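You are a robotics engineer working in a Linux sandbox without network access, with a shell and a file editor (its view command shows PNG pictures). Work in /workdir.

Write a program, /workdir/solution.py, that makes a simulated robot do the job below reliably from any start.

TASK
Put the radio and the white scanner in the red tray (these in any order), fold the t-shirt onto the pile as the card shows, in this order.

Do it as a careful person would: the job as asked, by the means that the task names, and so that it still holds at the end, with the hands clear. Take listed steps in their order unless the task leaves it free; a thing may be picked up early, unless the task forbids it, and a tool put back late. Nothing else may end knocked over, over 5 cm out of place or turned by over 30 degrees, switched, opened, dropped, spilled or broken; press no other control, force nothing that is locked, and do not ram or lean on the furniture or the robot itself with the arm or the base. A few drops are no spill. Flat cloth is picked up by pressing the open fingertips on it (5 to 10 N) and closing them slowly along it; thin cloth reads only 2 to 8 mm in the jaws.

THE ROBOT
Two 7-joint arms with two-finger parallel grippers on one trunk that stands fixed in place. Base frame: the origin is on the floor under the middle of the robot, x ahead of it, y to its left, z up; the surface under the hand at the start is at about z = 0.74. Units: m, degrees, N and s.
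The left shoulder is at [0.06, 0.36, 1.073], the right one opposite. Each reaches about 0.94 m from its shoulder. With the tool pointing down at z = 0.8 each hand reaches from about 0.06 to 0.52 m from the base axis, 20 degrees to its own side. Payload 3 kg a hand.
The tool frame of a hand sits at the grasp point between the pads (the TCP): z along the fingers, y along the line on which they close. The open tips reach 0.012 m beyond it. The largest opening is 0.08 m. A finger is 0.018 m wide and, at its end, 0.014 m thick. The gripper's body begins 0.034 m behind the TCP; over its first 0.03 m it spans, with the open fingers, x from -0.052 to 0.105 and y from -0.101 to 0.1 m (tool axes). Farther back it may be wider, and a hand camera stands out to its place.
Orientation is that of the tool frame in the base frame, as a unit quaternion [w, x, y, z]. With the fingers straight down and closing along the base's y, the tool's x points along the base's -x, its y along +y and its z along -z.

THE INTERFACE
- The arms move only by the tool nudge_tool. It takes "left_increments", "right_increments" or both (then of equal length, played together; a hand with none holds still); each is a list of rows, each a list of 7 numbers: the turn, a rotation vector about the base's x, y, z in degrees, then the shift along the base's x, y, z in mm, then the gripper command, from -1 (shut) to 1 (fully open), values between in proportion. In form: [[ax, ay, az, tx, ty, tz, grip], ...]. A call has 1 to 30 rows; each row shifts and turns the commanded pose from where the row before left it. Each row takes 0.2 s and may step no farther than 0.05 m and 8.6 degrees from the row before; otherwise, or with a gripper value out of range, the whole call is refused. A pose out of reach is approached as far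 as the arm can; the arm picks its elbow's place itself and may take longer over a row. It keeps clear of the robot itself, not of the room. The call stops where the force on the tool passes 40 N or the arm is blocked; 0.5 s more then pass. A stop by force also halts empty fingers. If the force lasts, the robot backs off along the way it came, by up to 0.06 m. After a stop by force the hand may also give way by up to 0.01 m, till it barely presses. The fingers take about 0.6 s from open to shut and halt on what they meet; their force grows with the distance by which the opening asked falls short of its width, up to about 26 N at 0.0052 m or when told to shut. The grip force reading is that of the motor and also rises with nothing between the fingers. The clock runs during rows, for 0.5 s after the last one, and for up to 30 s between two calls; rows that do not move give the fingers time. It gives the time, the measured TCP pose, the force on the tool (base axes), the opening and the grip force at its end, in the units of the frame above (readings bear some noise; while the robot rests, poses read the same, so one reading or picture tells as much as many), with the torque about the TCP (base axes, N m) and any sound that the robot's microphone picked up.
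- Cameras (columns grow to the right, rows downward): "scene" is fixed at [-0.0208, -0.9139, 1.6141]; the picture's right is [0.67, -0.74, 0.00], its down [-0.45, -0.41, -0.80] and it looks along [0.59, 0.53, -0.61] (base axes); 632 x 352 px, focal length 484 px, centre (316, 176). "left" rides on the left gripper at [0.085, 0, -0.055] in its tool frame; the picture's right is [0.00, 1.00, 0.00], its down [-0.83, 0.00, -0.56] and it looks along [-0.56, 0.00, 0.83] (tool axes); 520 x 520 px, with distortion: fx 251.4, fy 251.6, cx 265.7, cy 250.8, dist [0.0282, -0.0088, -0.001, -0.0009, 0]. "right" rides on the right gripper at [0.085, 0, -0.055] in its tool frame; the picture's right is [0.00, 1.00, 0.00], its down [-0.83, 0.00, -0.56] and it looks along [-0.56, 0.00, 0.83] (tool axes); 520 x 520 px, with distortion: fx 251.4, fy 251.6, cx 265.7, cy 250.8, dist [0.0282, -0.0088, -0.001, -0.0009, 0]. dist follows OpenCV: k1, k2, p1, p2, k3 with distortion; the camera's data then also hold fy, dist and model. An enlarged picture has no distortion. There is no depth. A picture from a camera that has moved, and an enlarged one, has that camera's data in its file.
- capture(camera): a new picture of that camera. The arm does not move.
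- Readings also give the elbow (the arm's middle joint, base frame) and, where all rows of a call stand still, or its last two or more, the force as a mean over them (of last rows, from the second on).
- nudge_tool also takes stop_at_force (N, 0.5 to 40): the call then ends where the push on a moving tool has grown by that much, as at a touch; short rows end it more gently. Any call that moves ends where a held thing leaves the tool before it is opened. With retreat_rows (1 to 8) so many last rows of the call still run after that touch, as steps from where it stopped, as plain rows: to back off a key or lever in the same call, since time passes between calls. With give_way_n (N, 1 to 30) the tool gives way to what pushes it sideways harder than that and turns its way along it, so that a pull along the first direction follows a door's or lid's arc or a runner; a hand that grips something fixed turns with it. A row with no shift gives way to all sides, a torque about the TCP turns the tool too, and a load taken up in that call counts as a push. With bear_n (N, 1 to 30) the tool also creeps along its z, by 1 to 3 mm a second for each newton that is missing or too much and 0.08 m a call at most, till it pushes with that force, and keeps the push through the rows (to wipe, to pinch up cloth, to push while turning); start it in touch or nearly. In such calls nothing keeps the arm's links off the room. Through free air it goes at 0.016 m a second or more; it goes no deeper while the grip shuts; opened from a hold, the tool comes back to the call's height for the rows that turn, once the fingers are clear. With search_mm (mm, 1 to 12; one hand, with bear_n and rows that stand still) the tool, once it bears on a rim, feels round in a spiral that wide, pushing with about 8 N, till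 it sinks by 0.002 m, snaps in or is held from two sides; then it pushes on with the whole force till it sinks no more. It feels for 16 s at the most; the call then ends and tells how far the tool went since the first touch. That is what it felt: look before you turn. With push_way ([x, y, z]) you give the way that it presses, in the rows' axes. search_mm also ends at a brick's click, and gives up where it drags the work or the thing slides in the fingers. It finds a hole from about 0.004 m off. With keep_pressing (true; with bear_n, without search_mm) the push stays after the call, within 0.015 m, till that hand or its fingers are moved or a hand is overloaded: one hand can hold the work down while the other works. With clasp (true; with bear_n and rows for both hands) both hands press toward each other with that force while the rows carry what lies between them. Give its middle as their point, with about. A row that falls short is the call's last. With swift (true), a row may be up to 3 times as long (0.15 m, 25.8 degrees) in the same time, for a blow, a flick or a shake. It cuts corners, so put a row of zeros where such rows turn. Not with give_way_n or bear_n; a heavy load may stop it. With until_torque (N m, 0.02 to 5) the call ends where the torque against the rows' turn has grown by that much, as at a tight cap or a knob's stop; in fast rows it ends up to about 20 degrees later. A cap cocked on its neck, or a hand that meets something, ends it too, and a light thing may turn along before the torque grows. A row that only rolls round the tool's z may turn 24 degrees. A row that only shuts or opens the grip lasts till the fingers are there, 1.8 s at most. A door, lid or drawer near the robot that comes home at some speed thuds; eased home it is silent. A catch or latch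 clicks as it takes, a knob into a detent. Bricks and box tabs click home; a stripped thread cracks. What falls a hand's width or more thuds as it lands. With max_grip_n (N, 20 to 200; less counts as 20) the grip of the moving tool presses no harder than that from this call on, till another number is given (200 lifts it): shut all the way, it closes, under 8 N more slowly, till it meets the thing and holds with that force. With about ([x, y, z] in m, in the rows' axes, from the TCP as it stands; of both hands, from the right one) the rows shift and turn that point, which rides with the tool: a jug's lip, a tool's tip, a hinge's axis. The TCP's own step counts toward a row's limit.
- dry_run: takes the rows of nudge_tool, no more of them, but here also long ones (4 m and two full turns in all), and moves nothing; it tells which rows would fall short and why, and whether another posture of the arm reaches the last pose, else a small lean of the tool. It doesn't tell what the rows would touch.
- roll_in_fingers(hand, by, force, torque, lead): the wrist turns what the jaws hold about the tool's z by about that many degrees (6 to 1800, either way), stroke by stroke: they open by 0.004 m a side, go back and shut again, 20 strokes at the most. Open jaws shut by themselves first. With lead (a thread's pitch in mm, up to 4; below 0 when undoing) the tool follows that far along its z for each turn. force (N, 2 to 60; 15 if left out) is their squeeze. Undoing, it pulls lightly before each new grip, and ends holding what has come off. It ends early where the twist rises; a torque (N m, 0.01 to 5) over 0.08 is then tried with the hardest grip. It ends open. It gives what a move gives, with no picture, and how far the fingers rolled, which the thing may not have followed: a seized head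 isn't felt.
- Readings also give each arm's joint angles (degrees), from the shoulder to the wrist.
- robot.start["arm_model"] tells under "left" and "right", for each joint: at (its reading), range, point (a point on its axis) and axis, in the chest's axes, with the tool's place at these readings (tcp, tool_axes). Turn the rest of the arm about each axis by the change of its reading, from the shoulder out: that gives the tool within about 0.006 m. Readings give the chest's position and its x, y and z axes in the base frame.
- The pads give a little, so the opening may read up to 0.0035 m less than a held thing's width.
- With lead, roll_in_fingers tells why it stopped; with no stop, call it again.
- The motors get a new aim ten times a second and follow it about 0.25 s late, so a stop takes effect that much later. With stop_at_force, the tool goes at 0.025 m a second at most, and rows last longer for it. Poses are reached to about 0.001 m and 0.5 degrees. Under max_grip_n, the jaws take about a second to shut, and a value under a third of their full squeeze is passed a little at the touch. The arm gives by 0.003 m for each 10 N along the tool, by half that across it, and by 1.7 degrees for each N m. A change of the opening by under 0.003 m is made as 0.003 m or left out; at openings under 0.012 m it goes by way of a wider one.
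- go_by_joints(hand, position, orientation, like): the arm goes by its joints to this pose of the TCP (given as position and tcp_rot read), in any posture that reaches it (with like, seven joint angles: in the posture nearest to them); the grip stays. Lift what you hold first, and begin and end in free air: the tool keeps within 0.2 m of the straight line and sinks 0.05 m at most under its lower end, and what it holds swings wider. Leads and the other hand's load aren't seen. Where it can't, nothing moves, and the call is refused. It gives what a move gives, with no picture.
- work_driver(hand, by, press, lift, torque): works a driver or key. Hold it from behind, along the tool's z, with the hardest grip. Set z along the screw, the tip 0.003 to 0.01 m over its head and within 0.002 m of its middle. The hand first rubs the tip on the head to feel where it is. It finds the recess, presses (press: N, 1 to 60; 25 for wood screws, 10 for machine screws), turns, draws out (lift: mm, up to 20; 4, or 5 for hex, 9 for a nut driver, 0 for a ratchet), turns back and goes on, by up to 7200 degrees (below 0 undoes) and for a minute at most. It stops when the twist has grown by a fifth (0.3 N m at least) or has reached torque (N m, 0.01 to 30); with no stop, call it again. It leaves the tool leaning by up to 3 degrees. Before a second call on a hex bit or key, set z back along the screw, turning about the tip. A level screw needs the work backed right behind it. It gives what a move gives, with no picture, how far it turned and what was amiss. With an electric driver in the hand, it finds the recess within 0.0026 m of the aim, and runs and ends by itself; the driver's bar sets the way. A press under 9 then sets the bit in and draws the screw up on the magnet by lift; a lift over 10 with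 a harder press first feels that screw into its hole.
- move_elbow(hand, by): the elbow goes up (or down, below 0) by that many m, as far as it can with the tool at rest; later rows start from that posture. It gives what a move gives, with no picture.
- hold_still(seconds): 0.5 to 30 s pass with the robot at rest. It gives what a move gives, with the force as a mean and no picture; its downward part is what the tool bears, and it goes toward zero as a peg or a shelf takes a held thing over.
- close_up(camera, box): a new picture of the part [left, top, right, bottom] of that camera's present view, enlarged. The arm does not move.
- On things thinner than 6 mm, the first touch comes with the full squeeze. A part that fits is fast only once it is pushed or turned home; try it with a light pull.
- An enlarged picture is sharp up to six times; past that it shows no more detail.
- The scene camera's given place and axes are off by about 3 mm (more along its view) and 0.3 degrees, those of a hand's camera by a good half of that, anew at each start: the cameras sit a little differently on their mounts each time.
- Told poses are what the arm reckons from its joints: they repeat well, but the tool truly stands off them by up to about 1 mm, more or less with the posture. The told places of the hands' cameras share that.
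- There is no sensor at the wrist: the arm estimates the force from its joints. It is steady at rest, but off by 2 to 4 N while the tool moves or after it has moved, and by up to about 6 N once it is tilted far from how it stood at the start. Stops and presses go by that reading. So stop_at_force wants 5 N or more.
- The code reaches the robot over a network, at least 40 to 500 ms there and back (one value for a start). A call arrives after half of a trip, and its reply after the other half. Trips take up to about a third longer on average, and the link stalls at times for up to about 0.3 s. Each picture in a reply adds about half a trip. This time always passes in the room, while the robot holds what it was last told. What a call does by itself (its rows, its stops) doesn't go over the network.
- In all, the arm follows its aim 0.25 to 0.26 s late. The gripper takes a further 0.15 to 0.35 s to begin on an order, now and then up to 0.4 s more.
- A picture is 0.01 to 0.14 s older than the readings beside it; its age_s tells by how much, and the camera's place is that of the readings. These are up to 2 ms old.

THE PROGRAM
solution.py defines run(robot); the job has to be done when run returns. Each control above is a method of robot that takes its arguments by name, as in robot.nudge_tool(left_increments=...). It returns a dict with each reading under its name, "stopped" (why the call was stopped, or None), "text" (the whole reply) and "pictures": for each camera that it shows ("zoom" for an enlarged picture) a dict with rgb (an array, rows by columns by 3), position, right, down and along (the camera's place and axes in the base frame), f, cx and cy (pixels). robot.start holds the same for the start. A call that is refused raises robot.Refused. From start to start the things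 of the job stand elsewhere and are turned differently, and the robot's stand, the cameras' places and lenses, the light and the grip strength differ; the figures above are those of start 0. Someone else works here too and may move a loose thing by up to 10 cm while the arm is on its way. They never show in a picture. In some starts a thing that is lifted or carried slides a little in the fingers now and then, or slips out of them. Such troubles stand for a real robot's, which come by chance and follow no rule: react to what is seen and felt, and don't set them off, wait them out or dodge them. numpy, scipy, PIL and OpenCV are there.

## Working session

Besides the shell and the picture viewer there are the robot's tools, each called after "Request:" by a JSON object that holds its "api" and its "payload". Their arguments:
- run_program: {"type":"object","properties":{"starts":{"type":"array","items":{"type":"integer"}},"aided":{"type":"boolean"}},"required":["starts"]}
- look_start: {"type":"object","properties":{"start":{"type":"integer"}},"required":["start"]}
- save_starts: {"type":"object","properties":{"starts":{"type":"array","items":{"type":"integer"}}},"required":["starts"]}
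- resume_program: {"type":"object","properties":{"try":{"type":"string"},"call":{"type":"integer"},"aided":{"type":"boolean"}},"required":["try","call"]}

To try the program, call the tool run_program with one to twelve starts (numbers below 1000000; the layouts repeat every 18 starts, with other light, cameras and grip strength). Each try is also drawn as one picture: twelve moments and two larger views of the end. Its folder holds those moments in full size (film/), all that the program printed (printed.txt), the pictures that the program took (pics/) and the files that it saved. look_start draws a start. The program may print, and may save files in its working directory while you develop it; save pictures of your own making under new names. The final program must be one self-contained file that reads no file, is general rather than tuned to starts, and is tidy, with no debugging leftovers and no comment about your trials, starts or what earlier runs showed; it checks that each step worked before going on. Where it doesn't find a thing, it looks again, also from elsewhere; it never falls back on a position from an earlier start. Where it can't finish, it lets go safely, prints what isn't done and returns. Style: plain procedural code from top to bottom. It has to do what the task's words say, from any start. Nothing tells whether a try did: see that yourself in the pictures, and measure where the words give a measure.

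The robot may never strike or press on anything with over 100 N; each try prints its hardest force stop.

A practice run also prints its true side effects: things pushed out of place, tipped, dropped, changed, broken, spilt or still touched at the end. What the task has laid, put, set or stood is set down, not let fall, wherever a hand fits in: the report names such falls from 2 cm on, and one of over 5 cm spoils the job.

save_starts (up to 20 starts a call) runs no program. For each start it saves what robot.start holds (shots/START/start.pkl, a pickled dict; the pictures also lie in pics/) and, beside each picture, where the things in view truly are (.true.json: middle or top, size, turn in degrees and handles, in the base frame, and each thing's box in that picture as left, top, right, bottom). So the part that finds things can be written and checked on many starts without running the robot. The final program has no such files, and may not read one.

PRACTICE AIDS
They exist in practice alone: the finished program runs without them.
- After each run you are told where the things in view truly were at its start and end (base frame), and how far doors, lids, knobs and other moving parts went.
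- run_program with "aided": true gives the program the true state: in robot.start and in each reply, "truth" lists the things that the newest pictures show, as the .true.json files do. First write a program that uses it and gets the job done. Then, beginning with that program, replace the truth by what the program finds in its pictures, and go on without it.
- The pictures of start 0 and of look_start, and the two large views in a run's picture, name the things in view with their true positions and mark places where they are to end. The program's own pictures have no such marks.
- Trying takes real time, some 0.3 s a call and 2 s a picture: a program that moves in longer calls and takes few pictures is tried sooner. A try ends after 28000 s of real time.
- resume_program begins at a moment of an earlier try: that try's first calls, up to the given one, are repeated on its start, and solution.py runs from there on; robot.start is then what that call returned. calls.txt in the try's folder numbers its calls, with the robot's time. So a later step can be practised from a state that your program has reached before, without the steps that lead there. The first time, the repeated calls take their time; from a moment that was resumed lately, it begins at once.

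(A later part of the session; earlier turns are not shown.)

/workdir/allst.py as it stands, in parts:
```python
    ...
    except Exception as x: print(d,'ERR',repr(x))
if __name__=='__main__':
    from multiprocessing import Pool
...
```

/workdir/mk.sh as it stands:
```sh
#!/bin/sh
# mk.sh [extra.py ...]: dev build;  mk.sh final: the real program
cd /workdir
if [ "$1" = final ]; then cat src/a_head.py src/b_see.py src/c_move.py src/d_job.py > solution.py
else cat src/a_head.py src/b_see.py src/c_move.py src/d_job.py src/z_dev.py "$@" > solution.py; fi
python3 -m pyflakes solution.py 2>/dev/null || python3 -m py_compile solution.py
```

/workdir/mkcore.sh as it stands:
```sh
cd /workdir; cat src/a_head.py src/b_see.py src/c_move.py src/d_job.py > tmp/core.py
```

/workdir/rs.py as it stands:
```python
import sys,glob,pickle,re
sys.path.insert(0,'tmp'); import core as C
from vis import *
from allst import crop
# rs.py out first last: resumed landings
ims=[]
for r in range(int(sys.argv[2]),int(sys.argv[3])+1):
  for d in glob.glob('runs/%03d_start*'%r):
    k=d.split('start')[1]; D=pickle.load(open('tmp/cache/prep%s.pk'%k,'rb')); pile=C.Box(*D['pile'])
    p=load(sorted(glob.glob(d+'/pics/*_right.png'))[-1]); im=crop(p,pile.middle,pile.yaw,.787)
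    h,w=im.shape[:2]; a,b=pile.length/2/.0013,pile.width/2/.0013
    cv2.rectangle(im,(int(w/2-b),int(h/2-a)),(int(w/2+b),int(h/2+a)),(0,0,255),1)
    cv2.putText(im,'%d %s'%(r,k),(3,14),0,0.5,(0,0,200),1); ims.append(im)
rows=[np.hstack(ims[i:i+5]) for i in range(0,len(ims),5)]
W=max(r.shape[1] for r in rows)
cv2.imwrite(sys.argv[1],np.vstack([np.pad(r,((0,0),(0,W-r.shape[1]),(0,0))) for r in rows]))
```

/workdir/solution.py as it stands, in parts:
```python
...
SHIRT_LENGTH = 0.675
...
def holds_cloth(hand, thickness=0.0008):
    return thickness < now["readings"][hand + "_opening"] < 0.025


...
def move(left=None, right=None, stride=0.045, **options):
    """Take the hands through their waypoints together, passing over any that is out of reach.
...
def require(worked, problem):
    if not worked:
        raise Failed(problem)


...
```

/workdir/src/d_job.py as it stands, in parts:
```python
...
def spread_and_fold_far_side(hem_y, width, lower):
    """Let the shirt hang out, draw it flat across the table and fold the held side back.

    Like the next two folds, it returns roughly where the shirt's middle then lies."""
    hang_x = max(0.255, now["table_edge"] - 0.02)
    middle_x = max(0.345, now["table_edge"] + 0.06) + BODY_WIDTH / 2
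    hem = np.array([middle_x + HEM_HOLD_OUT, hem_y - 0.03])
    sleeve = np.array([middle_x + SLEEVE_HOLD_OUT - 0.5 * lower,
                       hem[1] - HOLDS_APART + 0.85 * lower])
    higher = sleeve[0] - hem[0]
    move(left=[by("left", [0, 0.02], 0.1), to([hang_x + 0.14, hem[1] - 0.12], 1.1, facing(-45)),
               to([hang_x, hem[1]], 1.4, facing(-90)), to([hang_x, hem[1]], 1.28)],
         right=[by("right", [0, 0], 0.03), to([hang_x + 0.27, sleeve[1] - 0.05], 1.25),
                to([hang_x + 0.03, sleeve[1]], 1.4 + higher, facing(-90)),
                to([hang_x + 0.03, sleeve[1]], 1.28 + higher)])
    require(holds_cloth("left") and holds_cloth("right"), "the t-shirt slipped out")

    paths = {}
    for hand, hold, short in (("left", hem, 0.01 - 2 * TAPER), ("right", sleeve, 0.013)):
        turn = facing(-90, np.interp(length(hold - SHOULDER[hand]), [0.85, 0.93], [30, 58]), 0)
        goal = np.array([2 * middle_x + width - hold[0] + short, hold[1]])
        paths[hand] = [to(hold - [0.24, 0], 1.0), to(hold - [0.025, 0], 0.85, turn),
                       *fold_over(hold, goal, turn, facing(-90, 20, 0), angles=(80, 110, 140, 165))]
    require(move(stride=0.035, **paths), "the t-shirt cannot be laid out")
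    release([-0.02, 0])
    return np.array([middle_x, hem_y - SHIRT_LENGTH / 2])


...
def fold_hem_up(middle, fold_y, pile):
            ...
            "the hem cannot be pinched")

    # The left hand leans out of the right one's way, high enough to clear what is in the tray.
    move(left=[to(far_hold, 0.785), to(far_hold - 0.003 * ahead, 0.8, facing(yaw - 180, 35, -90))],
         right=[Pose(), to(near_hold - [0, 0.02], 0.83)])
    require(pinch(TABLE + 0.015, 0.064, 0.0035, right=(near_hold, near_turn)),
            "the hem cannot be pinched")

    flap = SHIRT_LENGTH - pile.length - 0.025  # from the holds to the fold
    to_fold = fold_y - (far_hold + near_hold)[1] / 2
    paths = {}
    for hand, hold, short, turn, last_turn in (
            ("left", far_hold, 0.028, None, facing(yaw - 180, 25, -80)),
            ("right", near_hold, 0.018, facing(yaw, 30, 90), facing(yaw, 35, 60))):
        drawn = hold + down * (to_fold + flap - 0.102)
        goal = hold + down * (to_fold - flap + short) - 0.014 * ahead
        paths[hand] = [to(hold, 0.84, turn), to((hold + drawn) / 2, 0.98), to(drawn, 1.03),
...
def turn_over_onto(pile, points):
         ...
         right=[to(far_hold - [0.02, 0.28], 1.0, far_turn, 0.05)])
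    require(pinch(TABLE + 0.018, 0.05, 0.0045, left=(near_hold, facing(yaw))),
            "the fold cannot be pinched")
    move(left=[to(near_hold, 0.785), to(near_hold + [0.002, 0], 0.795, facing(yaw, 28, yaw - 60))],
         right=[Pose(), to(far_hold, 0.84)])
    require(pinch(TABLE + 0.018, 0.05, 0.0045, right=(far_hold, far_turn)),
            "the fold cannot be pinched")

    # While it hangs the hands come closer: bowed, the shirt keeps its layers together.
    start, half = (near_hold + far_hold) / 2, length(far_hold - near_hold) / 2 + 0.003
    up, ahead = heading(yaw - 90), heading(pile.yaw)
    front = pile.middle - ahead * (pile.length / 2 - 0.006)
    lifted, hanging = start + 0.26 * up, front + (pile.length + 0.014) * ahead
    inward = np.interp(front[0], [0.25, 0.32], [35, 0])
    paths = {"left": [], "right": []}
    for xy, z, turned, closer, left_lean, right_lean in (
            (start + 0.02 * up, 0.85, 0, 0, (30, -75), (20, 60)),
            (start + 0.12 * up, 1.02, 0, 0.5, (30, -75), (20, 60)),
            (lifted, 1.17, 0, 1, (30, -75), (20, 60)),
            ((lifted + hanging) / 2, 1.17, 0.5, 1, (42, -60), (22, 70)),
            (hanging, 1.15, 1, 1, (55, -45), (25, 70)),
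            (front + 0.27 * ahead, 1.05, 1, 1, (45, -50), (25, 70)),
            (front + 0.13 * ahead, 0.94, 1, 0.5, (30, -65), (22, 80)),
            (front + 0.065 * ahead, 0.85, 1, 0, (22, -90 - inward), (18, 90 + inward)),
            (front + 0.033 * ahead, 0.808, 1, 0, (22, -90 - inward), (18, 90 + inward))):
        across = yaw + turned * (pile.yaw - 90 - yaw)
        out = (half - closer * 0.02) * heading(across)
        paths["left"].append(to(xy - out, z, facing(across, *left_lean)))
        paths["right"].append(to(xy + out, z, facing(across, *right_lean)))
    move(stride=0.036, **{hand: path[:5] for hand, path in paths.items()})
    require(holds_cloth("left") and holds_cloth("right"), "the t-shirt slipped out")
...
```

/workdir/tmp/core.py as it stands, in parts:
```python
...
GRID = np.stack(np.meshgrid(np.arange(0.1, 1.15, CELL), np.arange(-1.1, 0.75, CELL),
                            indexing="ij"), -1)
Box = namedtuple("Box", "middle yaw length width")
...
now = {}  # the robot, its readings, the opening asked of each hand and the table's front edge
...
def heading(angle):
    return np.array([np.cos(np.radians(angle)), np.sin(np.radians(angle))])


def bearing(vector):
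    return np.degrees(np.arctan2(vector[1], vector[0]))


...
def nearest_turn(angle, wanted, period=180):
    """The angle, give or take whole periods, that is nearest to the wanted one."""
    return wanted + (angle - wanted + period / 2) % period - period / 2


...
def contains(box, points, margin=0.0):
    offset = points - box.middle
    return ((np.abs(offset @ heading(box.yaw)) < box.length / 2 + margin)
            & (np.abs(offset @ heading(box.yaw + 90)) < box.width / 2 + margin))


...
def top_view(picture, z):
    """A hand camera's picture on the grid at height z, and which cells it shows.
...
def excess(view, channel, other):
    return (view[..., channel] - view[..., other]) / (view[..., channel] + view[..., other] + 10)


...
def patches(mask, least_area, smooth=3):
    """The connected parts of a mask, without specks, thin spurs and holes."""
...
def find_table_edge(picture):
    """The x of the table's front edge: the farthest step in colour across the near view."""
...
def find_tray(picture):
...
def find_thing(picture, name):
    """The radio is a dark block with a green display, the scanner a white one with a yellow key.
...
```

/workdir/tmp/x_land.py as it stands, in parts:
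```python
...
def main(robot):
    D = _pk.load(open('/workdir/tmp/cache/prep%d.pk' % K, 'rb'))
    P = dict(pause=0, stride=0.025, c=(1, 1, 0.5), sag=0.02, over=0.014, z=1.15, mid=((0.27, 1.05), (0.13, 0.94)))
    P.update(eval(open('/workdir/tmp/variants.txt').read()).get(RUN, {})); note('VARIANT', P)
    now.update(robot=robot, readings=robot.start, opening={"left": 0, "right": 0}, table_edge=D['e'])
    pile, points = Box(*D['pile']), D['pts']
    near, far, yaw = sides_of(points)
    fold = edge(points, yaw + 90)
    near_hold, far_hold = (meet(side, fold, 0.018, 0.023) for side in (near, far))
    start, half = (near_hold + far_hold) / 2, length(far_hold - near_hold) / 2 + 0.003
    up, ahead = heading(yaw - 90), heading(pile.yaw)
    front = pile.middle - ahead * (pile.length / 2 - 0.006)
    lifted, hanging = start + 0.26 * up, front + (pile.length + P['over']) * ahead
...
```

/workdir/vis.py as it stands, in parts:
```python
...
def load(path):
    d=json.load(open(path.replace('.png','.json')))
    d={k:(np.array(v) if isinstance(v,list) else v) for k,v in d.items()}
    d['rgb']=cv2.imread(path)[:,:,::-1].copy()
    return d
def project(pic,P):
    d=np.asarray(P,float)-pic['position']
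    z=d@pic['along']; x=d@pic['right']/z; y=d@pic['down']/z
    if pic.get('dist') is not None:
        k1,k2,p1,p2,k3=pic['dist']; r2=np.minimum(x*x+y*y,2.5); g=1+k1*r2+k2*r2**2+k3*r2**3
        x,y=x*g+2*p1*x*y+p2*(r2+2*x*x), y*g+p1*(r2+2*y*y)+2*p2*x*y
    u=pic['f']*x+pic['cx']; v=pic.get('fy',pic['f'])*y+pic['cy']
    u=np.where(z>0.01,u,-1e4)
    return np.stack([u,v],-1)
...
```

View /workdir/tmp/a.png

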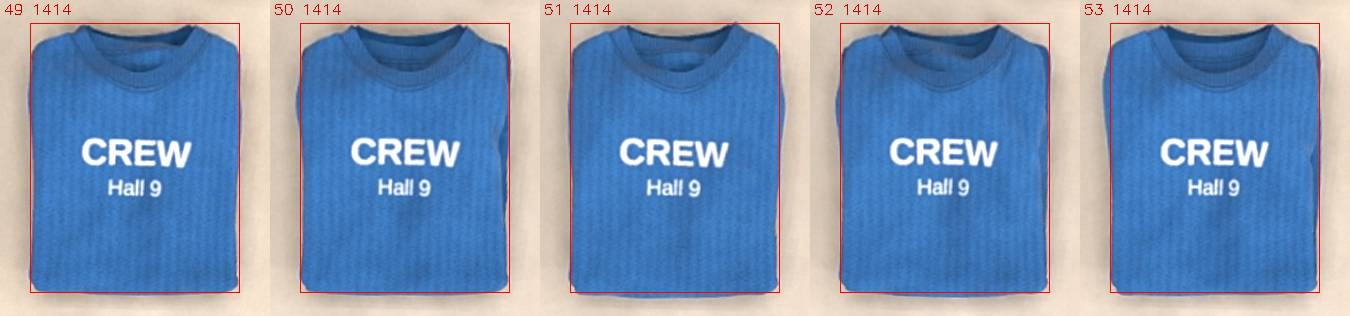

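```bash
cd /workdir
cat > tmp/q.py <<'EOF'
import sys,glob,pickle,os
sys.path.insert(0,'tmp'); sys.path.insert(0,'.'); import core as C
from vis import *
def pics(d):
    f='tmp/cache/pics_'+d[5:]+'.pk'
    if os.path.exists(f): return pickle.load(open(f,'rb'))
    R=pickle.load(open('tmp/cache/'+d[5:]+'.pkl','rb'))
    F=sorted(glob.glob(d+'/pics/*_right.png')); F=[f_ for f_ in F[-12:] if json.load(open(f_.replace('.png','.json')))['position'][2]>1.1]
    i=len(F)-3-R['tucks']; r=dict(e=R['e'],pile=R['pile'],bare=F[i],turned=F[i+1],final=F[-2]); pickle.dump(r,open(f,'wb')); return r
def label(pic,pile,z):
    view,shown=C.top_view(pic,z)
    white=C.contains(pile,C.GRID,-0.03)&(C.excess(view,2,0)<0.25)
    words=C.patches(cv2.dilate(white.astype(np.uint8),np.ones((3,7),np.uint8)),0.001)
    w=max(words,key=np.sum)&white; P=C.GRID[w]; m=P.mean(0); ax=np.linalg.svd(P-m,full_matrices=False)[2][0]
    return (m-pile.middle)@C.heading(pile.yaw)*1000,(m-pile.middle)@C.heading(pile.yaw+90)*1000,C.nearest_turn(C.bearing(ax)-90-pile.yaw,0),white,view
if __name__=='__main__':
  rows=[]; ims=[]
  for f in sorted(glob.glob('tmp/cache/0*.pkl')):
    d='runs/'+f[10:-4]; r=pics(d); C.now['table_edge']=r['e']; pile=C.Box(*r['pile'])
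    b=label(load(r['bare']),pile,C.PILE_TOP); *t,white,view=label(load(r['turned']),pile,C.PILE_TOP+0.015)
    shade=cv2.GaussianBlur(np.log(view[...,2]+1),(0,0),1.2); g=np.hypot(*np.gradient(shade))
    u=(C.GRID-pile.middle)@C.heading(pile.yaw); w=(C.GRID-pile.middle)@C.heading(pile.yaw+90)
    collar=np.hypot((u-0.17)/0.115,(w-t[1]/1000*1.5)/0.105)<1
    zone=C.contains(pile,C.GRID,-0.028)&~collar&~(cv2.dilate(white.astype(np.uint8),np.ones((13,13)))>0)
    rows.append((d[-4:],*b[:3],*t,np.percentile(g[zone],99)*1000,np.percentile(g[zone],90)*1000))
  for r in sorted(rows,key=lambda r:-r[7]): print(r[0],'bare %4.0f %3.0f %4.1f | shirt %4.0f %4.0f %4.1f | g99 %4.1f g90 %4.1f'%r[1:])
  A=np.array([r[1:] for r in rows]); print(A.mean(0).round(1),A.std(0).round(1))
EOF
python3 tmp/q.py
```

```text
1414 bare    1  -0 -0.2 | shirt    6    6  1.0 | g99 50.0 g90 15.6
1212 bare    0   1 -0.0 | shirt   -4    8  2.6 | g99 44.8 g90 17.0
1052 bare    1   0 -0.2 | shirt   -3  -15 -1.7 | g99 41.3 g90 15.6
1008 bare    0   1 -0.1 | shirt   10    8  1.3 | g99 39.0 g90 18.1
1020 bare    1   0 -0.0 | shirt   -7   -8  2.8 | g99 37.4 g90 13.7
1040 bare    0   0 -0.2 | shirt   -2    6  0.1 | g99 36.4 g90 16.1
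1413 bare    2   1 -0.2 | shirt    5    2  7.2 | g99 33.1 g90 16.5
1037 bare    0  -0 -0.2 | shirt   16   14  0.9 | g99 30.6 g90 16.4
1416 bare    1   0 -0.2 | shirt   -4    8  7.0 | g99 29.6 g90 12.4
1011 bare    0  -0 -0.1 | shirt    6    1  4.1 | g99 27.1 g90 17.2
1039 bare    1   0 -0.1 | shirt   16    6  2.6 | g99 26.2 g90 13.8
1019 bare    1   1 -0.1 | shirt    1    9  1.5 | g99 26.1 g90 12.3
1038 bare    1   0 -0.1 | shirt    4  -10 -2.5 | g99 26.0 g90 14.1
1047 bare    1  -0 -0.4 | shirt    9  -25 -0.4 | g99 25.6 g90 13.0
1036 bare    1   0 -0.3 | shirt    2   -5  2.9 | g99 25.4 g90 15.1
1042 bare    1  -0 -0.3 | shirt   13    4  0.8 | g99 24.2 g90 13.2
1049 bare    1   0 -0.2 | shirt   16   -8 -1.3 | g99 24.1 g90 15.2
1206 bare    1  -0 -0.3 | shirt    9    4  2.0 | g99 23.6 g90 15.1
1217 bare    1  -0 -0.2 | shirt   13   -1  1.3 | g99 23.3 g90 12.2
1018 bare    1  -0 -0.2 | shirt   14   14  2.6 | g99 22.8 g90 14.3
1410 bare    1   0 -0.2 | shirt    7    7  2.2 | g99 22.8 g90 14.2
1409 bare    1   0  0.0 | shirt   16   -5 -2.1 | g99 22.5 g90 14.8
1013 bare    1   0 -0.1 | shirt    5   -0  1.5 | g99 22.3 g90 14.8
1053 bare    1   0 -0.0 | shirt    3   -7 -0.5 | g99 22.3 g90 13.8
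1023 bare    1   0 -0.0 | shirt   16    7  0.6 | g99 21.8 g90 15.5
1014 bare    0   0 -0.1 | shirt    9    4  1.5 | g99 21.8 g90 13.9
1017 bare    1   0 -0.1 | shirt   11    3  0.8 | g99 21.7 g90 13.3
1411 bare    2  -0 -0.4 | shirt   18    6 -1.2 | g99 21.5 g90 13.5
1046 bare    1  -0 -0.2 | shirt   14   -7 -0.4 | g99 21.3 g90 13.6
1210 bare    1  -0  0.0 | shirt    4    0  3.1 | g99 21.0 g90 13.0
1010 bare    1  -0 -0.2 | shirt    4  -17 -2.1 | g99 21.0 g90 13.5
1051 bare    1  -0 -0.3 | shirt   17    1 -1.4 | g99 20.6 g90 13.7
1417 bare    2   0 -0.1 | shirt    8  -19 -3.0 | g99 20.4 g90 12.4
1415 bare    1   0 -0.3 | shirt   10   -3 -0.6 | g99 20.4 g90 12.8
1026 bare    1  -0 -0.1 | shirt   20   -0  1.9 | g99 20.3 g90 12.0
1407 bare    1  -0 -0.2 | shirt    7   -4  0.5 | g99 20.0 g90 13.4
1222 bare    0   0 -0.1 | shirt   26   -3  0.9 | g99 19.9 g90 14.0
1043 bare    0  -0 -0.3 | shirt    7  -10  0.7 | g99 19.8 g90 13.4
1220 bare    1   0 -0.3 | shirt    4    2  1.6 | g99 19.7 g90 11.4
1015 bare    1   0 -0.1 | shirt   11   -9 -2.7 | g99 19.6 g90 11.9
1216 bare    1  -0 -0.4 | shirt   19  -10 -2.3 | g99 19.2 g90 13.2
1412 bare    1   0 -0.2 | shirt   26   -2  0.2 | g99 18.8 g90 12.9
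1045 bare    1   0 -0.2 | shirt   17   -2  0.8 | g99 18.6 g90 12.5
1032 bare    1  -0  0.1 | shirt    7   10 -0.7 | g99 18.6 g90 12.9
1406 bare    1   0 -0.1 | shirt    7   -3  2.4 | g99 18.4 g90 12.1
1218 bare    1   0 -0.3 | shirt   10  -11 -1.2 | g99 18.0 g90 11.1
1221 bare    1   0 -0.1 | shirt   15   -4 -1.9 | g99 17.6 g90 12.2
1012 bare    0   0  0.1 | shirt    5   -7 -0.9 | g99 17.4 g90 12.1
1022 bare    1  -0 -0.0 | shirt   17  -16 -2.7 | g99 16.9 g90 11.9
1029 bare    1   0 -0.5 | shirt   13  -11 -1.3 | g99 16.6 g90 11.6
1209 bare    1  -0 -0.2 | shirt   11    2  2.4 | g99 16.5 g90 11.7
1030 bare    1   0 -0.2 | shirt    6   -4 -2.1 | g99 16.3 g90 11.8
1024 bare    1  -0 -0.2 | shirt   10  -13 -0.8 | g99 16.3 g90 11.3
1009 bare    1   0  0.1 | shirt    2    6  4.0 | g99 16.0 g90 11.5
1016 bare    2   0 -0.3 | shirt   10   -6 -0.9 | g99 15.9 g90 11.3
1214 bare    1  -0 -0.3 | shirt   19    9  1.5 | g99 15.5 g90 10.8
1408 bare    1   0 -0.1 | shirt    7   -7 -1.7 | g99 15.4 g90 10.5
[ 0.9  0.1 -0.2  9.5 -1.8  0.5 23.3 13.5] [0.4 0.3 0.1 7.  8.4 2.2 7.4 1.7]
```

```bash
cd /workdir
echo "{54:dict(pause=1.5,mid=((0.29,1.05),(0.145,.94))), 55:dict(pause=1.5,mid=((0.31,1.05),(0.16,.94))), 56:dict(pause=1.5,over=0.024,mid=((0.33,1.05),(0.18,.94))), 57:dict(pause=1.5,c=(1,0.5,0),mid=((0.31,1.05),(0.16,.94)))}" > tmp/variants.txt
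```

```text
(no output)
```

Request:
{"api": "resume_program", "payload": {"try": "048_start1414", "call": 101}}

```text
start 1414: the program ran to its end; ended at 248 s after 9 calls; force stops 0; side effects: cs pile was pushed out of place; picture: runs/054_start1414/film.png
truly, at the start (base frame, m): radio middle [0.434, 0.099, 0.753], turned -116.0 degrees; red tray top [0.52, 0.37, 0.744], turned -90.0 degrees; white scanner middle [0.591, 0.206, 0.751], turned 76.0 degrees; blue t-shirt middle [0.547, -0.195, 0.762], its own corners (two of the hem, then the upper outer ends) [[0.516, -0.272, 0.743], [0.329, -0.161, 0.742], [0.671, 0.082, 0.748], [0.466, -0.339, 0.741]], the middle of its top edge [0.752, -0.222, 0.742], 37% lying open; red tray middle [0.52, 0.37, 0.755], turned -90.0 degrees; folded blue t-shirt middle [0.52, -0.539, 0.769], turned -96.0 degrees
truly, at the end (base frame, m): radio middle [0.461, 0.367, 0.757], turned -90.0 degrees; red tray top [0.52, 0.37, 0.744], turned -90.0 degrees; white scanner middle [0.576, 0.376, 0.755], turned 90.0 degrees; blue t-shirt middle [0.504, -0.353, 0.793], its own corners (two of the hem, then the upper outer ends) [[0.642, -0.316, 0.797], [0.662, -0.417, 0.786], [0.585, -0.411, 0.796], [0.576, -0.281, 0.797]], the middle of its top edge [0.675, -0.354, 0.781], 27% lying open; red tray middle [0.52, 0.37, 0.755], turned -90.0 degrees
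```

Request:
{"api": "resume_program", "payload": {"try": "048_start1414", "call": 101}}

```text
start 1414: the program ran to its end; ended at 248 s after 9 calls; force stops 0; side effects: cs pile was pushed out of place; picture: runs/055_start1414/film.png
truly, at the start (base frame, m): radio middle [0.434, 0.099, 0.753], turned -116.0 degrees; red tray top [0.52, 0.37, 0.744], turned -90.0 degrees; white scanner middle [0.591, 0.206, 0.751], turned 76.0 degrees; blue t-shirt middle [0.547, -0.195, 0.762], its own corners (two of the hem, then the upper outer ends) [[0.516, -0.272, 0.743], [0.329, -0.161, 0.742], [0.671, 0.082, 0.748], [0.466, -0.339, 0.741]], the middle of its top edge [0.752, -0.222, 0.742], 37% lying open; red tray middle [0.52, 0.37, 0.755], turned -90.0 degrees; folded blue t-shirt middle [0.52, -0.539, 0.769], turned -96.0 degrees
truly, at the end (base frame, m): radio middle [0.461, 0.367, 0.757], turned -90.0 degrees; red tray top [0.52, 0.37, 0.744], turned -90.0 degrees; white scanner middle [0.576, 0.376, 0.755], turned 90.0 degrees; blue t-shirt middle [0.508, -0.353, 0.794], its own corners (two of the hem, then the upper outer ends) [[0.635, -0.313, 0.792], [0.659, -0.422, 0.793], [0.586, -0.428, 0.806], [0.582, -0.282, 0.798]], the middle of its top edge [0.673, -0.357, 0.781], 26% lying open; red tray middle [0.52, 0.37, 0.755], turned -90.0 degrees
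```

Request:
{"api": "resume_program", "payload": {"try": "048_start1414", "call": 101}}

```text
start 1414: the program ran to its end; ended at 248 s after 9 calls; force stops 0; side effects: cs pile was pushed out of place; picture: runs/056_start1414/film.png
truly, at the start (base frame, m): radio middle [0.434, 0.099, 0.753], turned -116.0 degrees; red tray top [0.52, 0.37, 0.744], turned -90.0 degrees; white scanner middle [0.591, 0.206, 0.751], turned 76.0 degrees; blue t-shirt middle [0.547, -0.195, 0.762], its own corners (two of the hem, then the upper outer ends) [[0.516, -0.272, 0.743], [0.329, -0.161, 0.742], [0.671, 0.082, 0.748], [0.466, -0.339, 0.741]], the middle of its top edge [0.752, -0.222, 0.742], 37% lying open; red tray middle [0.52, 0.37, 0.755], turned -90.0 degrees; folded blue t-shirt middle [0.52, -0.539, 0.769], turned -96.0 degrees
truly, at the end (base frame, m): radio middle [0.461, 0.367, 0.757], turned -90.0 degrees; red tray top [0.52, 0.37, 0.744], turned -90.0 degrees; white scanner middle [0.576, 0.376, 0.755], turned 90.0 degrees; blue t-shirt middle [0.508, -0.354, 0.794], its own corners (two of the hem, then the upper outer ends) [[0.633, -0.317, 0.804], [0.626, -0.423, 0.805], [0.597, -0.43, 0.811], [0.579, -0.279, 0.805]], the middle of its top edge [0.675, -0.356, 0.781], 26% lying open; red tray middle [0.52, 0.37, 0.755], turned -90.0 degrees
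```

Request:
{"api": "resume_program", "payload": {"try": "048_start1414", "call": 101}}

```text
start 1414: the program ran to its end; ended at 248 s after 9 calls; force stops 0; side effects: cs pile was pushed out of place; picture: runs/057_start1414/film.png
truly, at the start (base frame, m): radio middle [0.434, 0.099, 0.753], turned -116.0 degrees; red tray top [0.52, 0.37, 0.744], turned -90.0 degrees; white scanner middle [0.591, 0.206, 0.751], turned 76.0 degrees; blue t-shirt middle [0.547, -0.195, 0.762], its own corners (two of the hem, then the upper outer ends) [[0.516, -0.272, 0.743], [0.329, -0.161, 0.742], [0.671, 0.082, 0.748], [0.466, -0.339, 0.741]], the middle of its top edge [0.752, -0.222, 0.742], 37% lying open; red tray middle [0.52, 0.37, 0.755], turned -90.0 degrees; folded blue t-shirt middle [0.52, -0.539, 0.769], turned -96.0 degrees
truly, at the end (base frame, m): radio middle [0.461, 0.367, 0.757], turned -90.0 degrees; red tray top [0.52, 0.37, 0.744], turned -90.0 degrees; white scanner middle [0.576, 0.376, 0.755], turned 90.0 degrees; blue t-shirt middle [0.509, -0.353, 0.794], its own corners (two of the hem, then the upper outer ends) [[0.636, -0.31, 0.791], [0.645, -0.423, 0.783], [0.56, -0.414, 0.805], [0.592, -0.276, 0.793]], the middle of its top edge [0.678, -0.355, 0.781], 26% lying open; red tray middle [0.52, 0.37, 0.755], turned -90.0 degrees
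```

```bash
cd /workdir; python3 rs.py tmp/a.png 53 57; grep -h SHORT runs/05[4-7]*/log.txt | cut -c1-200
```

```text
(no output)
```

View /workdir/tmp/a.png

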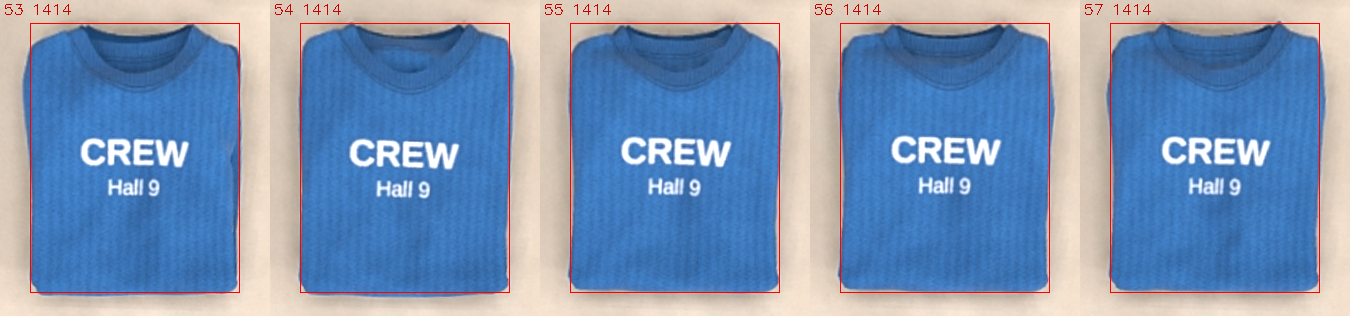

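```bash
cd /workdir && cp -r src tmp/src_v4 && python3 - <<'EOF'
p='src/d_job.py'; s=open(p).read()
s=s.replace("(front + 0.27 * ahead, 1.05, 1, 1,","(front + 0.31 * ahead, 1.05, 1, 1,").replace("(front + 0.13 * ahead, 0.94, 1, 0.5,","(front + 0.16 * ahead, 0.94, 1, 0.5,")
s=s.replace("flap = SHIRT_LENGTH - pile.length - 0.025 ","flap = SHIRT_LENGTH - pile.length - 0.03 ")
s=s.replace('''    require(holds_cloth("left") and holds_cloth("right"), "the t-shirt slipped out")
    require(move(stride=0.025,''','''    now["readings"] = now["robot"].hold_still(seconds=1.5)  # till it has stopped swinging
    require(holds_cloth("left") and holds_cloth("right"), "the t-shirt slipped out")
    require(move(stride=0.025,''')
s=s.replace('''    # While it hangs the hands come closer: bowed, the shirt keeps its layers together.
''','''    # While it hangs the hands come closer: bowed, the shirt keeps its layers together.
    # It touches down a little too far out, so that the last of the way draws it taut.
''')
open(p,'w').write(s)
EOF
./mk.sh final; diff tmp/final_v4.py solution.py; cp solution.py tmp/final_v5.py; python3 -c "print([(k,k%18) for k in (1440,1441,1443,1446,1448,1449,1450,1451,1452,1454,1455,1457)])"
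```

```text
716c716
<     flap = SHIRT_LENGTH - pile.length - 0.025  # from the holds to the fold
---
>     flap = SHIRT_LENGTH - pile.length - 0.03  # from the holds to the fold
784a785
>     # It touches down a little too far out, so that the last of the way draws it taut.
797,798c798,799
<             (front + 0.27 * ahead, 1.05, 1, 1, (45, -50), (25, 70)),
<             (front + 0.13 * ahead, 0.94, 1, 0.5, (30, -65), (22, 80)),
---
>             (front + 0.31 * ahead, 1.05, 1, 1, (45, -50), (25, 70)),
>             (front + 0.16 * ahead, 0.94, 1, 0.5, (30, -65), (22, 80)),
805a807
>     now["readings"] = now["robot"].hold_still(seconds=1.5)  # till it has stopped swinging
[(1440, 0), (1441, 1), (1443, 3), (1446, 6), (1448, 8), (1449, 9), (1450, 10), (1451, 11), (1452, 12), (1454, 14), (1455, 15), (1457, 17)]
```

Request:
{"api": "run_program", "payload": {"starts": [1440,1441,1443,1446,1448,1449,1450,1451,1452,1454,1455,1457]}}

```text
start 1440: the program ran to its end; ended at 273 s after 120 calls; force stops 0; side effects: none; picture: runs/058_start1440/film.png
truly, at the start (base frame, m): radio middle [0.536, 0.109, 0.753], turned 100.0 degrees; red tray top [0.52, 0.37, 0.744], turned -90.0 degrees; white scanner middle [0.646, 0.198, 0.751], turned 91.0 degrees; blue t-shirt middle [0.598, -0.207, 0.762], its own corners (two of the hem, then the upper outer ends) [[0.565, -0.284, 0.743], [0.381, -0.167, 0.742], [0.73, 0.066, 0.748], [0.513, -0.348, 0.741]], the middle of its top edge [0.802, -0.241, 0.742], 37% lying open; red tray middle [0.52, 0.37, 0.755], turned -90.0 degrees
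truly, at the end (base frame, m): radio middle [0.578, 0.369, 0.757], turned 90.0 degrees; red tray top [0.52, 0.37, 0.744], turned -90.0 degrees; white scanner middle [0.463, 0.37, 0.755], turned 90.0 degrees; blue t-shirt middle [0.482, -0.621, 0.792], its own corners (two of the hem, then the upper outer ends) [[0.572, -0.577, 0.79], [0.613, -0.714, 0.792], [0.579, -0.694, 0.796], [0.58, -0.538, 0.799]], the middle of its top edge [0.667, -0.614, 0.781], 29% lying open; red tray middle [0.52, 0.37, 0.755], turned -90.0 degrees

start 1441: the program ran to its end; ended at 285 s after 132 calls; force stops 0; side effects: none; picture: runs/058_start1441/film.png
truly, at the start (base frame, m): radio middle [0.487, 0.168, 0.753], turned -1.0 degrees; red tray top [0.52, 0.37, 0.744], turned -90.0 degrees; white scanner middle [0.767, 0.15, 0.751], turned 19.0 degrees; blue t-shirt middle [0.506, -0.213, 0.762], its own corners (two of the hem, then the upper outer ends) [[0.475, -0.29, 0.743], [0.289, -0.177, 0.742], [0.633, 0.062, 0.748], [0.424, -0.356, 0.741]], the middle of its top edge [0.712, -0.243, 0.742], 37% lying open; red tray middle [0.52, 0.37, 0.755], turned -90.0 degrees
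truly, at the end (base frame, m): radio middle [0.46, 0.367, 0.757], turned -90.0 degrees; red tray top [0.52, 0.37, 0.744], turned -90.0 degrees; white scanner middle [0.574, 0.372, 0.755], turned -90.0 degrees; blue t-shirt middle [0.514, -0.559, 0.794], its own corners (two of the hem, then the upper outer ends) [[0.645, -0.523, 0.786], [0.642, -0.613, 0.785], [0.597, -0.611, 0.802], [0.582, -0.472, 0.795]], the middle of its top edge [0.694, -0.548, 0.781], 27% lying open; red tray middle [0.52, 0.37, 0.755], turned -90.0 degrees

start 1443: the program ran to its end; ended at 296 s after 135 calls; force stops 0; side effects: none; picture: runs/058_start1443/film.png
truly, at the start (base frame, m): radio middle [0.556, -0.043, 0.753], turned -142.0 degrees; red tray top [0.67, 0.27, 0.744], turned -90.0 degrees; white scanner middle [0.706, 0.061, 0.751], turned -19.0 degrees; blue t-shirt middle [0.701, -0.306, 0.762], its own corners (two of the hem, then the upper outer ends) [[0.668, -0.382, 0.743], [0.484, -0.265, 0.742], [0.834, -0.033, 0.748], [0.615, -0.447, 0.741]], the middle of its top edge [0.905, -0.34, 0.742], 37% lying open; red tray middle [0.67, 0.27, 0.755], turned -90.0 degrees
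truly, at the end (base frame, m): radio middle [0.614, 0.265, 0.757], turned -90.0 degrees; red tray top [0.67, 0.27, 0.744], turned -90.0 degrees; white scanner middle [0.727, 0.274, 0.755], turned -90.0 degrees; blue t-shirt middle [0.636, -0.679, 0.795], its own corners (two of the hem, then the upper outer ends) [[0.73, -0.616, 0.786], [0.76, -0.723, 0.79], [0.718, -0.757, 0.798], [0.709, -0.586, 0.799]], the middle of its top edge [0.825, -0.665, 0.781], 28% lying open

start 1446: the program ran to its end; ended at 270 s after 120 calls; force stops 0; side effects: none; picture: runs/058_start1446/film.png
truly, at the start (base frame, m): radio middle [0.431, 0.11, 0.753], turned 81.0 degrees; red tray top [0.47, 0.37, 0.744], turned -90.0 degrees; white scanner middle [0.606, 0.232, 0.751], turned 73.0 degrees; blue t-shirt middle [0.487, -0.194, 0.762], its own corners (two of the hem, then the upper outer ends) [[0.457, -0.272, 0.743], [0.268, -0.163, 0.742], [0.608, 0.084, 0.748], [0.408, -0.338, 0.741]], the middle of its top edge [0.693, -0.219, 0.742], 37% lying open; red tray middle [0.47, 0.37, 0.755], turned -90.0 degrees
truly, at the end (base frame, m): radio middle [0.41, 0.372, 0.757], turned 91.0 degrees; red tray top [0.47, 0.37, 0.744], turned -90.0 degrees; white scanner middle [0.524, 0.375, 0.755], turned 90.0 degrees; blue t-shirt middle [0.426, -0.571, 0.795], its own corners (two of the hem, then the upper outer ends) [[0.565, -0.511, 0.794], [0.545, -0.627, 0.794], [0.495, -0.644, 0.807], [0.508, -0.501, 0.806]], the middle of its top edge [0.599, -0.582, 0.781], 27% lying open; red tray middle [0.47, 0.37, 0.755], turned -90.0 degrees

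start 1448: the program ran to its end; ended at 292 s after 120 calls; force stops 0; side effects: none; picture: runs/058_start1448/film.png
truly, at the start (base frame, m): radio middle [0.546, 0.135, 0.753], turned -3.0 degrees; red tray top [0.52, 0.42, 0.744], turned -90.0 degrees; white scanner middle [0.587, 0.245, 0.751], turned -35.0 degrees; blue t-shirt middle [0.549, -0.141, 0.762], its own corners (two of the hem, then the upper outer ends) [[0.512, -0.215, 0.743], [0.335, -0.088, 0.742], [0.697, 0.123, 0.748], [0.456, -0.277, 0.741]], the middle of its top edge [0.751, -0.187, 0.742], 37% lying open; red tray middle [0.52, 0.42, 0.755], turned -90.0 degrees
truly, at the end (base frame, m): radio middle [0.578, 0.415, 0.757], turned -90.0 degrees; red tray top [0.52, 0.42, 0.744], turned -90.0 degrees; white scanner middle [0.462, 0.42, 0.755], turned -90.0 degrees; blue t-shirt middle [0.49, -0.571, 0.794], its own corners (two of the hem, then the upper outer ends) [[0.615, -0.531, 0.79], [0.618, -0.65, 0.795], [0.574, -0.651, 0.81], [0.572, -0.489, 0.796]], the middle of its top edge [0.669, -0.569, 0.781], 28% lying open; red tray middle [0.52, 0.42, 0.755], turned -90.0 degrees

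start 1449: the program ran to its end; ended at 319 s after 120 calls; force stops 0; side effects: none; picture: runs/058_start1449/film.png
truly, at the start (base frame, m): radio middle [0.328, 0.083, 0.753], turned 75.0 degrees; red tray top [0.47, 0.37, 0.744], turned -90.0 degrees; white scanner middle [0.434, 0.077, 0.751], turned 115.0 degrees; blue t-shirt middle [0.489, -0.215, 0.762], its own corners (two of the hem, then the upper outer ends) [[0.457, -0.292, 0.743], [0.272, -0.177, 0.742], [0.618, 0.06, 0.748], [0.406, -0.357, 0.741]], the middle of its top edge [0.694, -0.246, 0.742], 37% lying open; red tray middle [0.47, 0.37, 0.755], turned -90.0 degrees
truly, at the end (base frame, m): radio middle [0.411, 0.369, 0.757], turned 90.0 degrees; red tray top [0.47, 0.37, 0.744], turned -90.0 degrees; white scanner middle [0.525, 0.373, 0.755], turned 90.0 degrees; blue t-shirt middle [0.437, -0.627, 0.794], its own corners (two of the hem, then the upper outer ends) [[0.574, -0.554, 0.788], [0.586, -0.714, 0.784], [0.54, -0.679, 0.793], [0.515, -0.546, 0.798]], the middle of its top edge [0.615, -0.598, 0.781], 28% lying open; red tray middle [0.47, 0.37, 0.755], turned -90.0 degrees

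start 1450: the program ran to its end; ended at 293 s after 120 calls; force stops 0; side effects: none; picture: runs/058_start1450/film.png
truly, at the start (base frame, m): radio middle [0.435, 0.099, 0.753], turned -116.0 degrees; red tray top [0.52, 0.37, 0.744], turned -90.0 degrees; white scanner middle [0.591, 0.206, 0.751], turned 76.0 degrees; blue t-shirt middle [0.547, -0.195, 0.762], its own corners (two of the hem, then the upper outer ends) [[0.516, -0.272, 0.743], [0.328, -0.161, 0.742], [0.671, 0.082, 0.748], [0.466, -0.339, 0.741]], the middle of its top edge [0.752, -0.223, 0.742], 37% lying open; red tray middle [0.52, 0.37, 0.755], turned -90.0 degrees
truly, at the end (base frame, m): radio middle [0.46, 0.361, 0.757], turned -90.0 degrees; red tray top [0.52, 0.37, 0.744], turned -90.0 degrees; white scanner middle [0.574, 0.37, 0.755], turned 90.0 degrees; blue t-shirt middle [0.494, -0.545, 0.793], its own corners (two of the hem, then the upper outer ends) [[0.614, -0.537, 0.8], [0.616, -0.63, 0.783], [0.573, -0.628, 0.8], [0.579, -0.479, 0.802]], the middle of its top edge [0.672, -0.565, 0.781], 27% lying open; red tray middle [0.52, 0.37, 0.755], turned -90.0 degrees

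start 1451: the program ran to its end; ended at 17 s after 17 calls; force stops 0; side effects: none; picture: runs/058_start1451/film.png
truly, at the start (base frame, m): radio middle [0.303, 0.047, 0.753], turned 151.0 degrees; red tray top [0.47, 0.22, 0.744], turned -90.0 degrees; white scanner middle [0.507, -0.018, 0.751], turned 122.0 degrees; blue t-shirt middle [0.497, -0.335, 0.762], its own corners (two of the hem, then the upper outer ends) [[0.467, -0.413, 0.743], [0.278, -0.303, 0.742], [0.619, -0.058, 0.748], [0.417, -0.479, 0.741]], the middle of its top edge [0.703, -0.361, 0.742], 37% lying open; red tray middle [0.47, 0.22, 0.755], turned -90.0 degrees
truly, at the end (base frame, m): radio middle [0.303, 0.047, 0.753], turned 151.0 degrees; red tray top [0.47, 0.22, 0.744], turned -90.0 degrees; white scanner middle [0.507, -0.018, 0.751], turned 122.0 degrees; blue t-shirt middle [0.497, -0.335, 0.762], its own corners (two of the hem, then the upper outer ends) [[0.467, -0.413, 0.743], [0.278, -0.303, 0.742], [0.619, -0.058, 0.748], [0.417, -0.479, 0.741]], the middle of its top edge [0.703, -0.361, 0.742], 37% lying open
Not done: the radio in the tray, the scanner in the tray, the t-shirt folded on its pile (I cannot find the radio and the tray).

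start 1452: the program ran to its end; ended at 282 s after 122 calls; force stops 0; side effects: none; picture: runs/058_start1452/film.png
truly, at the start (base frame, m): radio middle [0.434, 0.019, 0.753], turned 60.0 degrees; red tray top [0.47, 0.27, 0.744], turned -90.0 degrees; white scanner middle [0.603, 0.088, 0.751], turned -44.0 degrees; blue t-shirt middle [0.498, -0.302, 0.762], its own corners (two of the hem, then the upper outer ends) [[0.467, -0.379, 0.743], [0.28, -0.268, 0.742], [0.622, -0.025, 0.748], [0.417, -0.445, 0.741]], the middle of its top edge [0.703, -0.33, 0.742], 37% lying open; red tray middle [0.47, 0.27, 0.755], turned -90.0 degrees
truly, at the end (base frame, m): radio middle [0.412, 0.27, 0.757], turned 90.0 degrees; red tray top [0.47, 0.27, 0.744], turned -90.0 degrees; white scanner middle [0.526, 0.268, 0.755], turned -89.0 degrees; blue t-shirt middle [0.458, -0.694, 0.793], its own corners (two of the hem, then the upper outer ends) [[0.589, -0.639, 0.79], [0.599, -0.782, 0.782], [0.553, -0.747, 0.798], [0.538, -0.604, 0.797]], the middle of its top edge [0.639, -0.691, 0.781], 27% lying open; red tray middle [0.47, 0.27, 0.755], turned -90.0 degrees

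start 1454: the program ran to its end; ended at 304 s after 120 calls; force stops 0; side effects: none; picture: runs/058_start1454/film.png
truly, at the start (base frame, m): radio middle [0.384, 0.106, 0.753], turned 24.0 degrees; red tray top [0.47, 0.37, 0.744], turned -90.0 degrees; white scanner middle [0.628, 0.189, 0.751], turned 46.0 degrees; blue t-shirt middle [0.527, -0.193, 0.762], its own corners (two of the hem, then the upper outer ends) [[0.492, -0.268, 0.743], [0.312, -0.144, 0.742], [0.671, 0.074, 0.748], [0.437, -0.331, 0.741]], the middle of its top edge [0.731, -0.235, 0.742], 37% lying open; red tray middle [0.47, 0.37, 0.755], turned -90.0 degrees
truly, at the end (base frame, m): radio middle [0.412, 0.368, 0.757], turned -90.0 degrees; red tray top [0.47, 0.37, 0.744], turned -90.0 degrees; white scanner middle [0.527, 0.373, 0.755], turned 90.0 degrees; blue t-shirt middle [0.438, -0.533, 0.795], its own corners (two of the hem, then the upper outer ends) [[0.557, -0.473, 0.783], [0.564, -0.604, 0.782], [0.535, -0.591, 0.809], [0.515, -0.471, 0.812]], the middle of its top edge [0.614, -0.538, 0.781], 27% lying open; red tray middle [0.47, 0.37, 0.755], turned -90.0 degrees

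start 1455: the program ran to its end; ended at 306 s after 125 calls; force stops 0; side effects: none; picture: runs/058_start1455/film.png
truly, at the start (base frame, m): radio middle [0.434, 0.164, 0.753], turned 150.0 degrees; red tray top [0.52, 0.42, 0.744], turned -90.0 degrees; white scanner middle [0.615, 0.234, 0.751], turned 113.0 degrees; blue t-shirt middle [0.576, -0.134, 0.762], its own corners (two of the hem, then the upper outer ends) [[0.548, -0.212, 0.743], [0.357, -0.106, 0.742], [0.693, 0.146, 0.748], [0.5, -0.28, 0.741]], the middle of its top edge [0.783, -0.156, 0.742], 37% lying open; red tray middle [0.52, 0.42, 0.755], turned -90.0 degrees
truly, at the end (base frame, m): radio middle [0.462, 0.422, 0.757], turned 90.0 degrees; red tray top [0.52, 0.42, 0.744], turned -90.0 degrees; white scanner middle [0.576, 0.423, 0.755], turned 91.0 degrees; blue t-shirt middle [0.499, -0.556, 0.792], its own corners (two of the hem, then the upper outer ends) [[0.624, -0.521, 0.788], [0.62, -0.614, 0.784], [0.596, -0.639, 0.801], [0.584, -0.49, 0.792]], the middle of its top edge [0.686, -0.557, 0.781], 29% lying open; red tray middle [0.52, 0.42, 0.755], turned -90.0 degrees

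start 1457: the program ran to its end; ended at 277 s after 120 calls; force stops 0; side effects: none; picture: runs/058_start1457/film.png
truly, at the start (base frame, m): radio middle [0.634, 0.167, 0.753], turned 61.0 degrees; red tray top [0.57, 0.37, 0.744], turned -90.0 degrees; white scanner middle [0.734, 0.227, 0.751], turned 96.0 degrees; blue t-shirt middle [0.577, -0.194, 0.762], its own corners (two of the hem, then the upper outer ends) [[0.54, -0.269, 0.743], [0.363, -0.142, 0.742], [0.724, 0.071, 0.748], [0.484, -0.33, 0.741]], the middle of its top edge [0.779, -0.239, 0.742], 37% lying open; red tray middle [0.57, 0.37, 0.755], turned -90.0 degrees
truly, at the end (base frame, m): radio middle [0.629, 0.37, 0.757], turned 91.0 degrees; red tray top [0.57, 0.37, 0.744], turned -90.0 degrees; white scanner middle [0.514, 0.372, 0.755], turned 90.0 degrees; blue t-shirt middle [0.543, -0.608, 0.792], its own corners (two of the hem, then the upper outer ends) [[0.657, -0.538, 0.795], [0.685, -0.654, 0.785], [0.649, -0.66, 0.799], [0.598, -0.502, 0.797]], the middle of its top edge [0.72, -0.581, 0.781], 28% lying open; red tray middle [0.57, 0.37, 0.755], turned -90.0 degrees
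```

```bash
cd /workdir; sh mkcore.sh; python3 chk.py 058 tmp/fin.png; python3 allst.py 058 >/dev/null; sed -i "s#glob.glob('tmp/cache/0\*.pkl')#[f for r in (sys.argv[1:] or ['0']) for f in glob.glob('tmp/cache/'+r+'*.pkl')]#" tmp/q.py; python3 tmp/q.py 058; cat runs/058_*/printed.txt
```

```text
1440 L0 over far/near/left/right [13, 8, 10, 3] tucks 0 pile back [1.0, 2.0]
1441 L1 over far/near/left/right [12, -3, -1, 2] tucks 0 pile back [12.0, -2.0]
1443 L3 over far/near/left/right [12, 9, 6, 9] tucks 0 pile back [-9.0, -4.0]
1446 L6 over far/near/left/right [2, 4, 2, 7] tucks 0 pile back [-3.0, -3.0]
1448 L8 over far/near/left/right [5, 6, -1, 9] tucks 0 pile back [1.0, -7.0]
1449 L9 over far/near/left/right [4, 7, 6, 2] tucks 0 pile back [6.0, -1.0]
1450 L10 over far/near/left/right [7, 3, -1, 10] tucks 0 pile back [-8.0, -6.0]
1449 bare    1  -0 -0.2 | shirt    9    3  0.9 | g99 27.2 g90 13.0
1454 bare    1  -0 -0.2 | shirt   14   -5  1.4 | g99 22.2 g90 13.4
1443 bare    0   0 -0.2 | shirt   18  -11 -2.7 | g99 21.6 g90 12.9
1448 bare    1   0 -0.2 | shirt   15   -3  0.5 | g99 21.5 g90 14.2
1452 bare    1   0 -0.2 | shirt   10   -7 -2.1 | g99 20.7 g90 13.6
1441 bare    1   0 -0.3 | shirt   21   -3 -0.3 | g99 20.3 g90 13.1
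1440 bare    1   0 -0.1 | shirt   15   12  1.1 | g99 18.7 g90 13.0
1457 bare    1   0 -0.2 | shirt   16   -7  4.5 | g99 16.0 g90 11.4
1450 bare    1   1 -0.0 | shirt   15   -7 -1.5 | g99 15.4 g90 10.4
1455 bare    1  -0 -0.1 | shirt   28    3  1.0 | g99 15.0 g90 10.5
1446 bare    1   0 -0.1 | shirt    9   -4 -1.6 | g99 14.7 g90 10.5
[ 1.   0.2 -0.2 15.3 -2.8  0.1 19.4 12.4] [0.3 0.2 0.1 5.2 6.  1.9 3.7 1.3]
Not done: the radio in the tray, the scanner in the tray, the t-shirt folded on its pile (I cannot find the radio and the tray).Traceback (most recent call last):
  File "/workdir/chk.py", line 12, in <module>
    i=max(j for j,p in enumerate(P) if area(p)>0.14)
ValueError: max() iterable argument is empty
```

```bash
cd /workdir; ls runs/058_start1451/pics | grep png; python3 - <<'EOF'
import sys,glob
sys.path.insert(0,'tmp'); import core as C
from vis import *
F=sorted(glob.glob('runs/058_start1451/pics/*_left.png'))
C.now['table_edge']=e=C.find_table_edge(load(F[1])); print(e)
ims=[]
for f in F[2:]:
    p=load(f); print(f[-12:],p['position'].round(2),C.find_tray(p),C.find_thing(p,'radio'),C.find_thing(p,'scanner'))
    ims.append(p['rgb'][:,:,::-1])
cv2.imwrite('tmp/a.png',np.hstack([cv2.resize(ims[0],None,fx=1.6,fy=1.6,interpolation=cv2.INTER_CUBIC),np.vstack([cv2.resize(i,(416,416)) for i in ims[1:3]])]))
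EOF
```

```text
000_left.png
000_right.png
000_scene.png
003_left.png
005_left.png
008_left.png
010_left.png
012_left.png
015_left.png
0.19439556508593547
005_left.png [0.43 0.2  1.35] None None None
008_left.png [0.5  0.13 1.35] Box(middle=array([0.46799994, 0.21999997]), yaw=0.0, length=0.2329999635219574, width=0.14099995589256287) None None
010_left.png [0.36 0.27 1.35] None None None
012_left.png [0.55 0.32 1.35] None None None
015_left.png [0.38 0.05 1.35] Box(middle=array([0.46900001, 0.22      ]), yaw=0.0, length=0.23500002717971802, width=0.14499999380111694) None None
```

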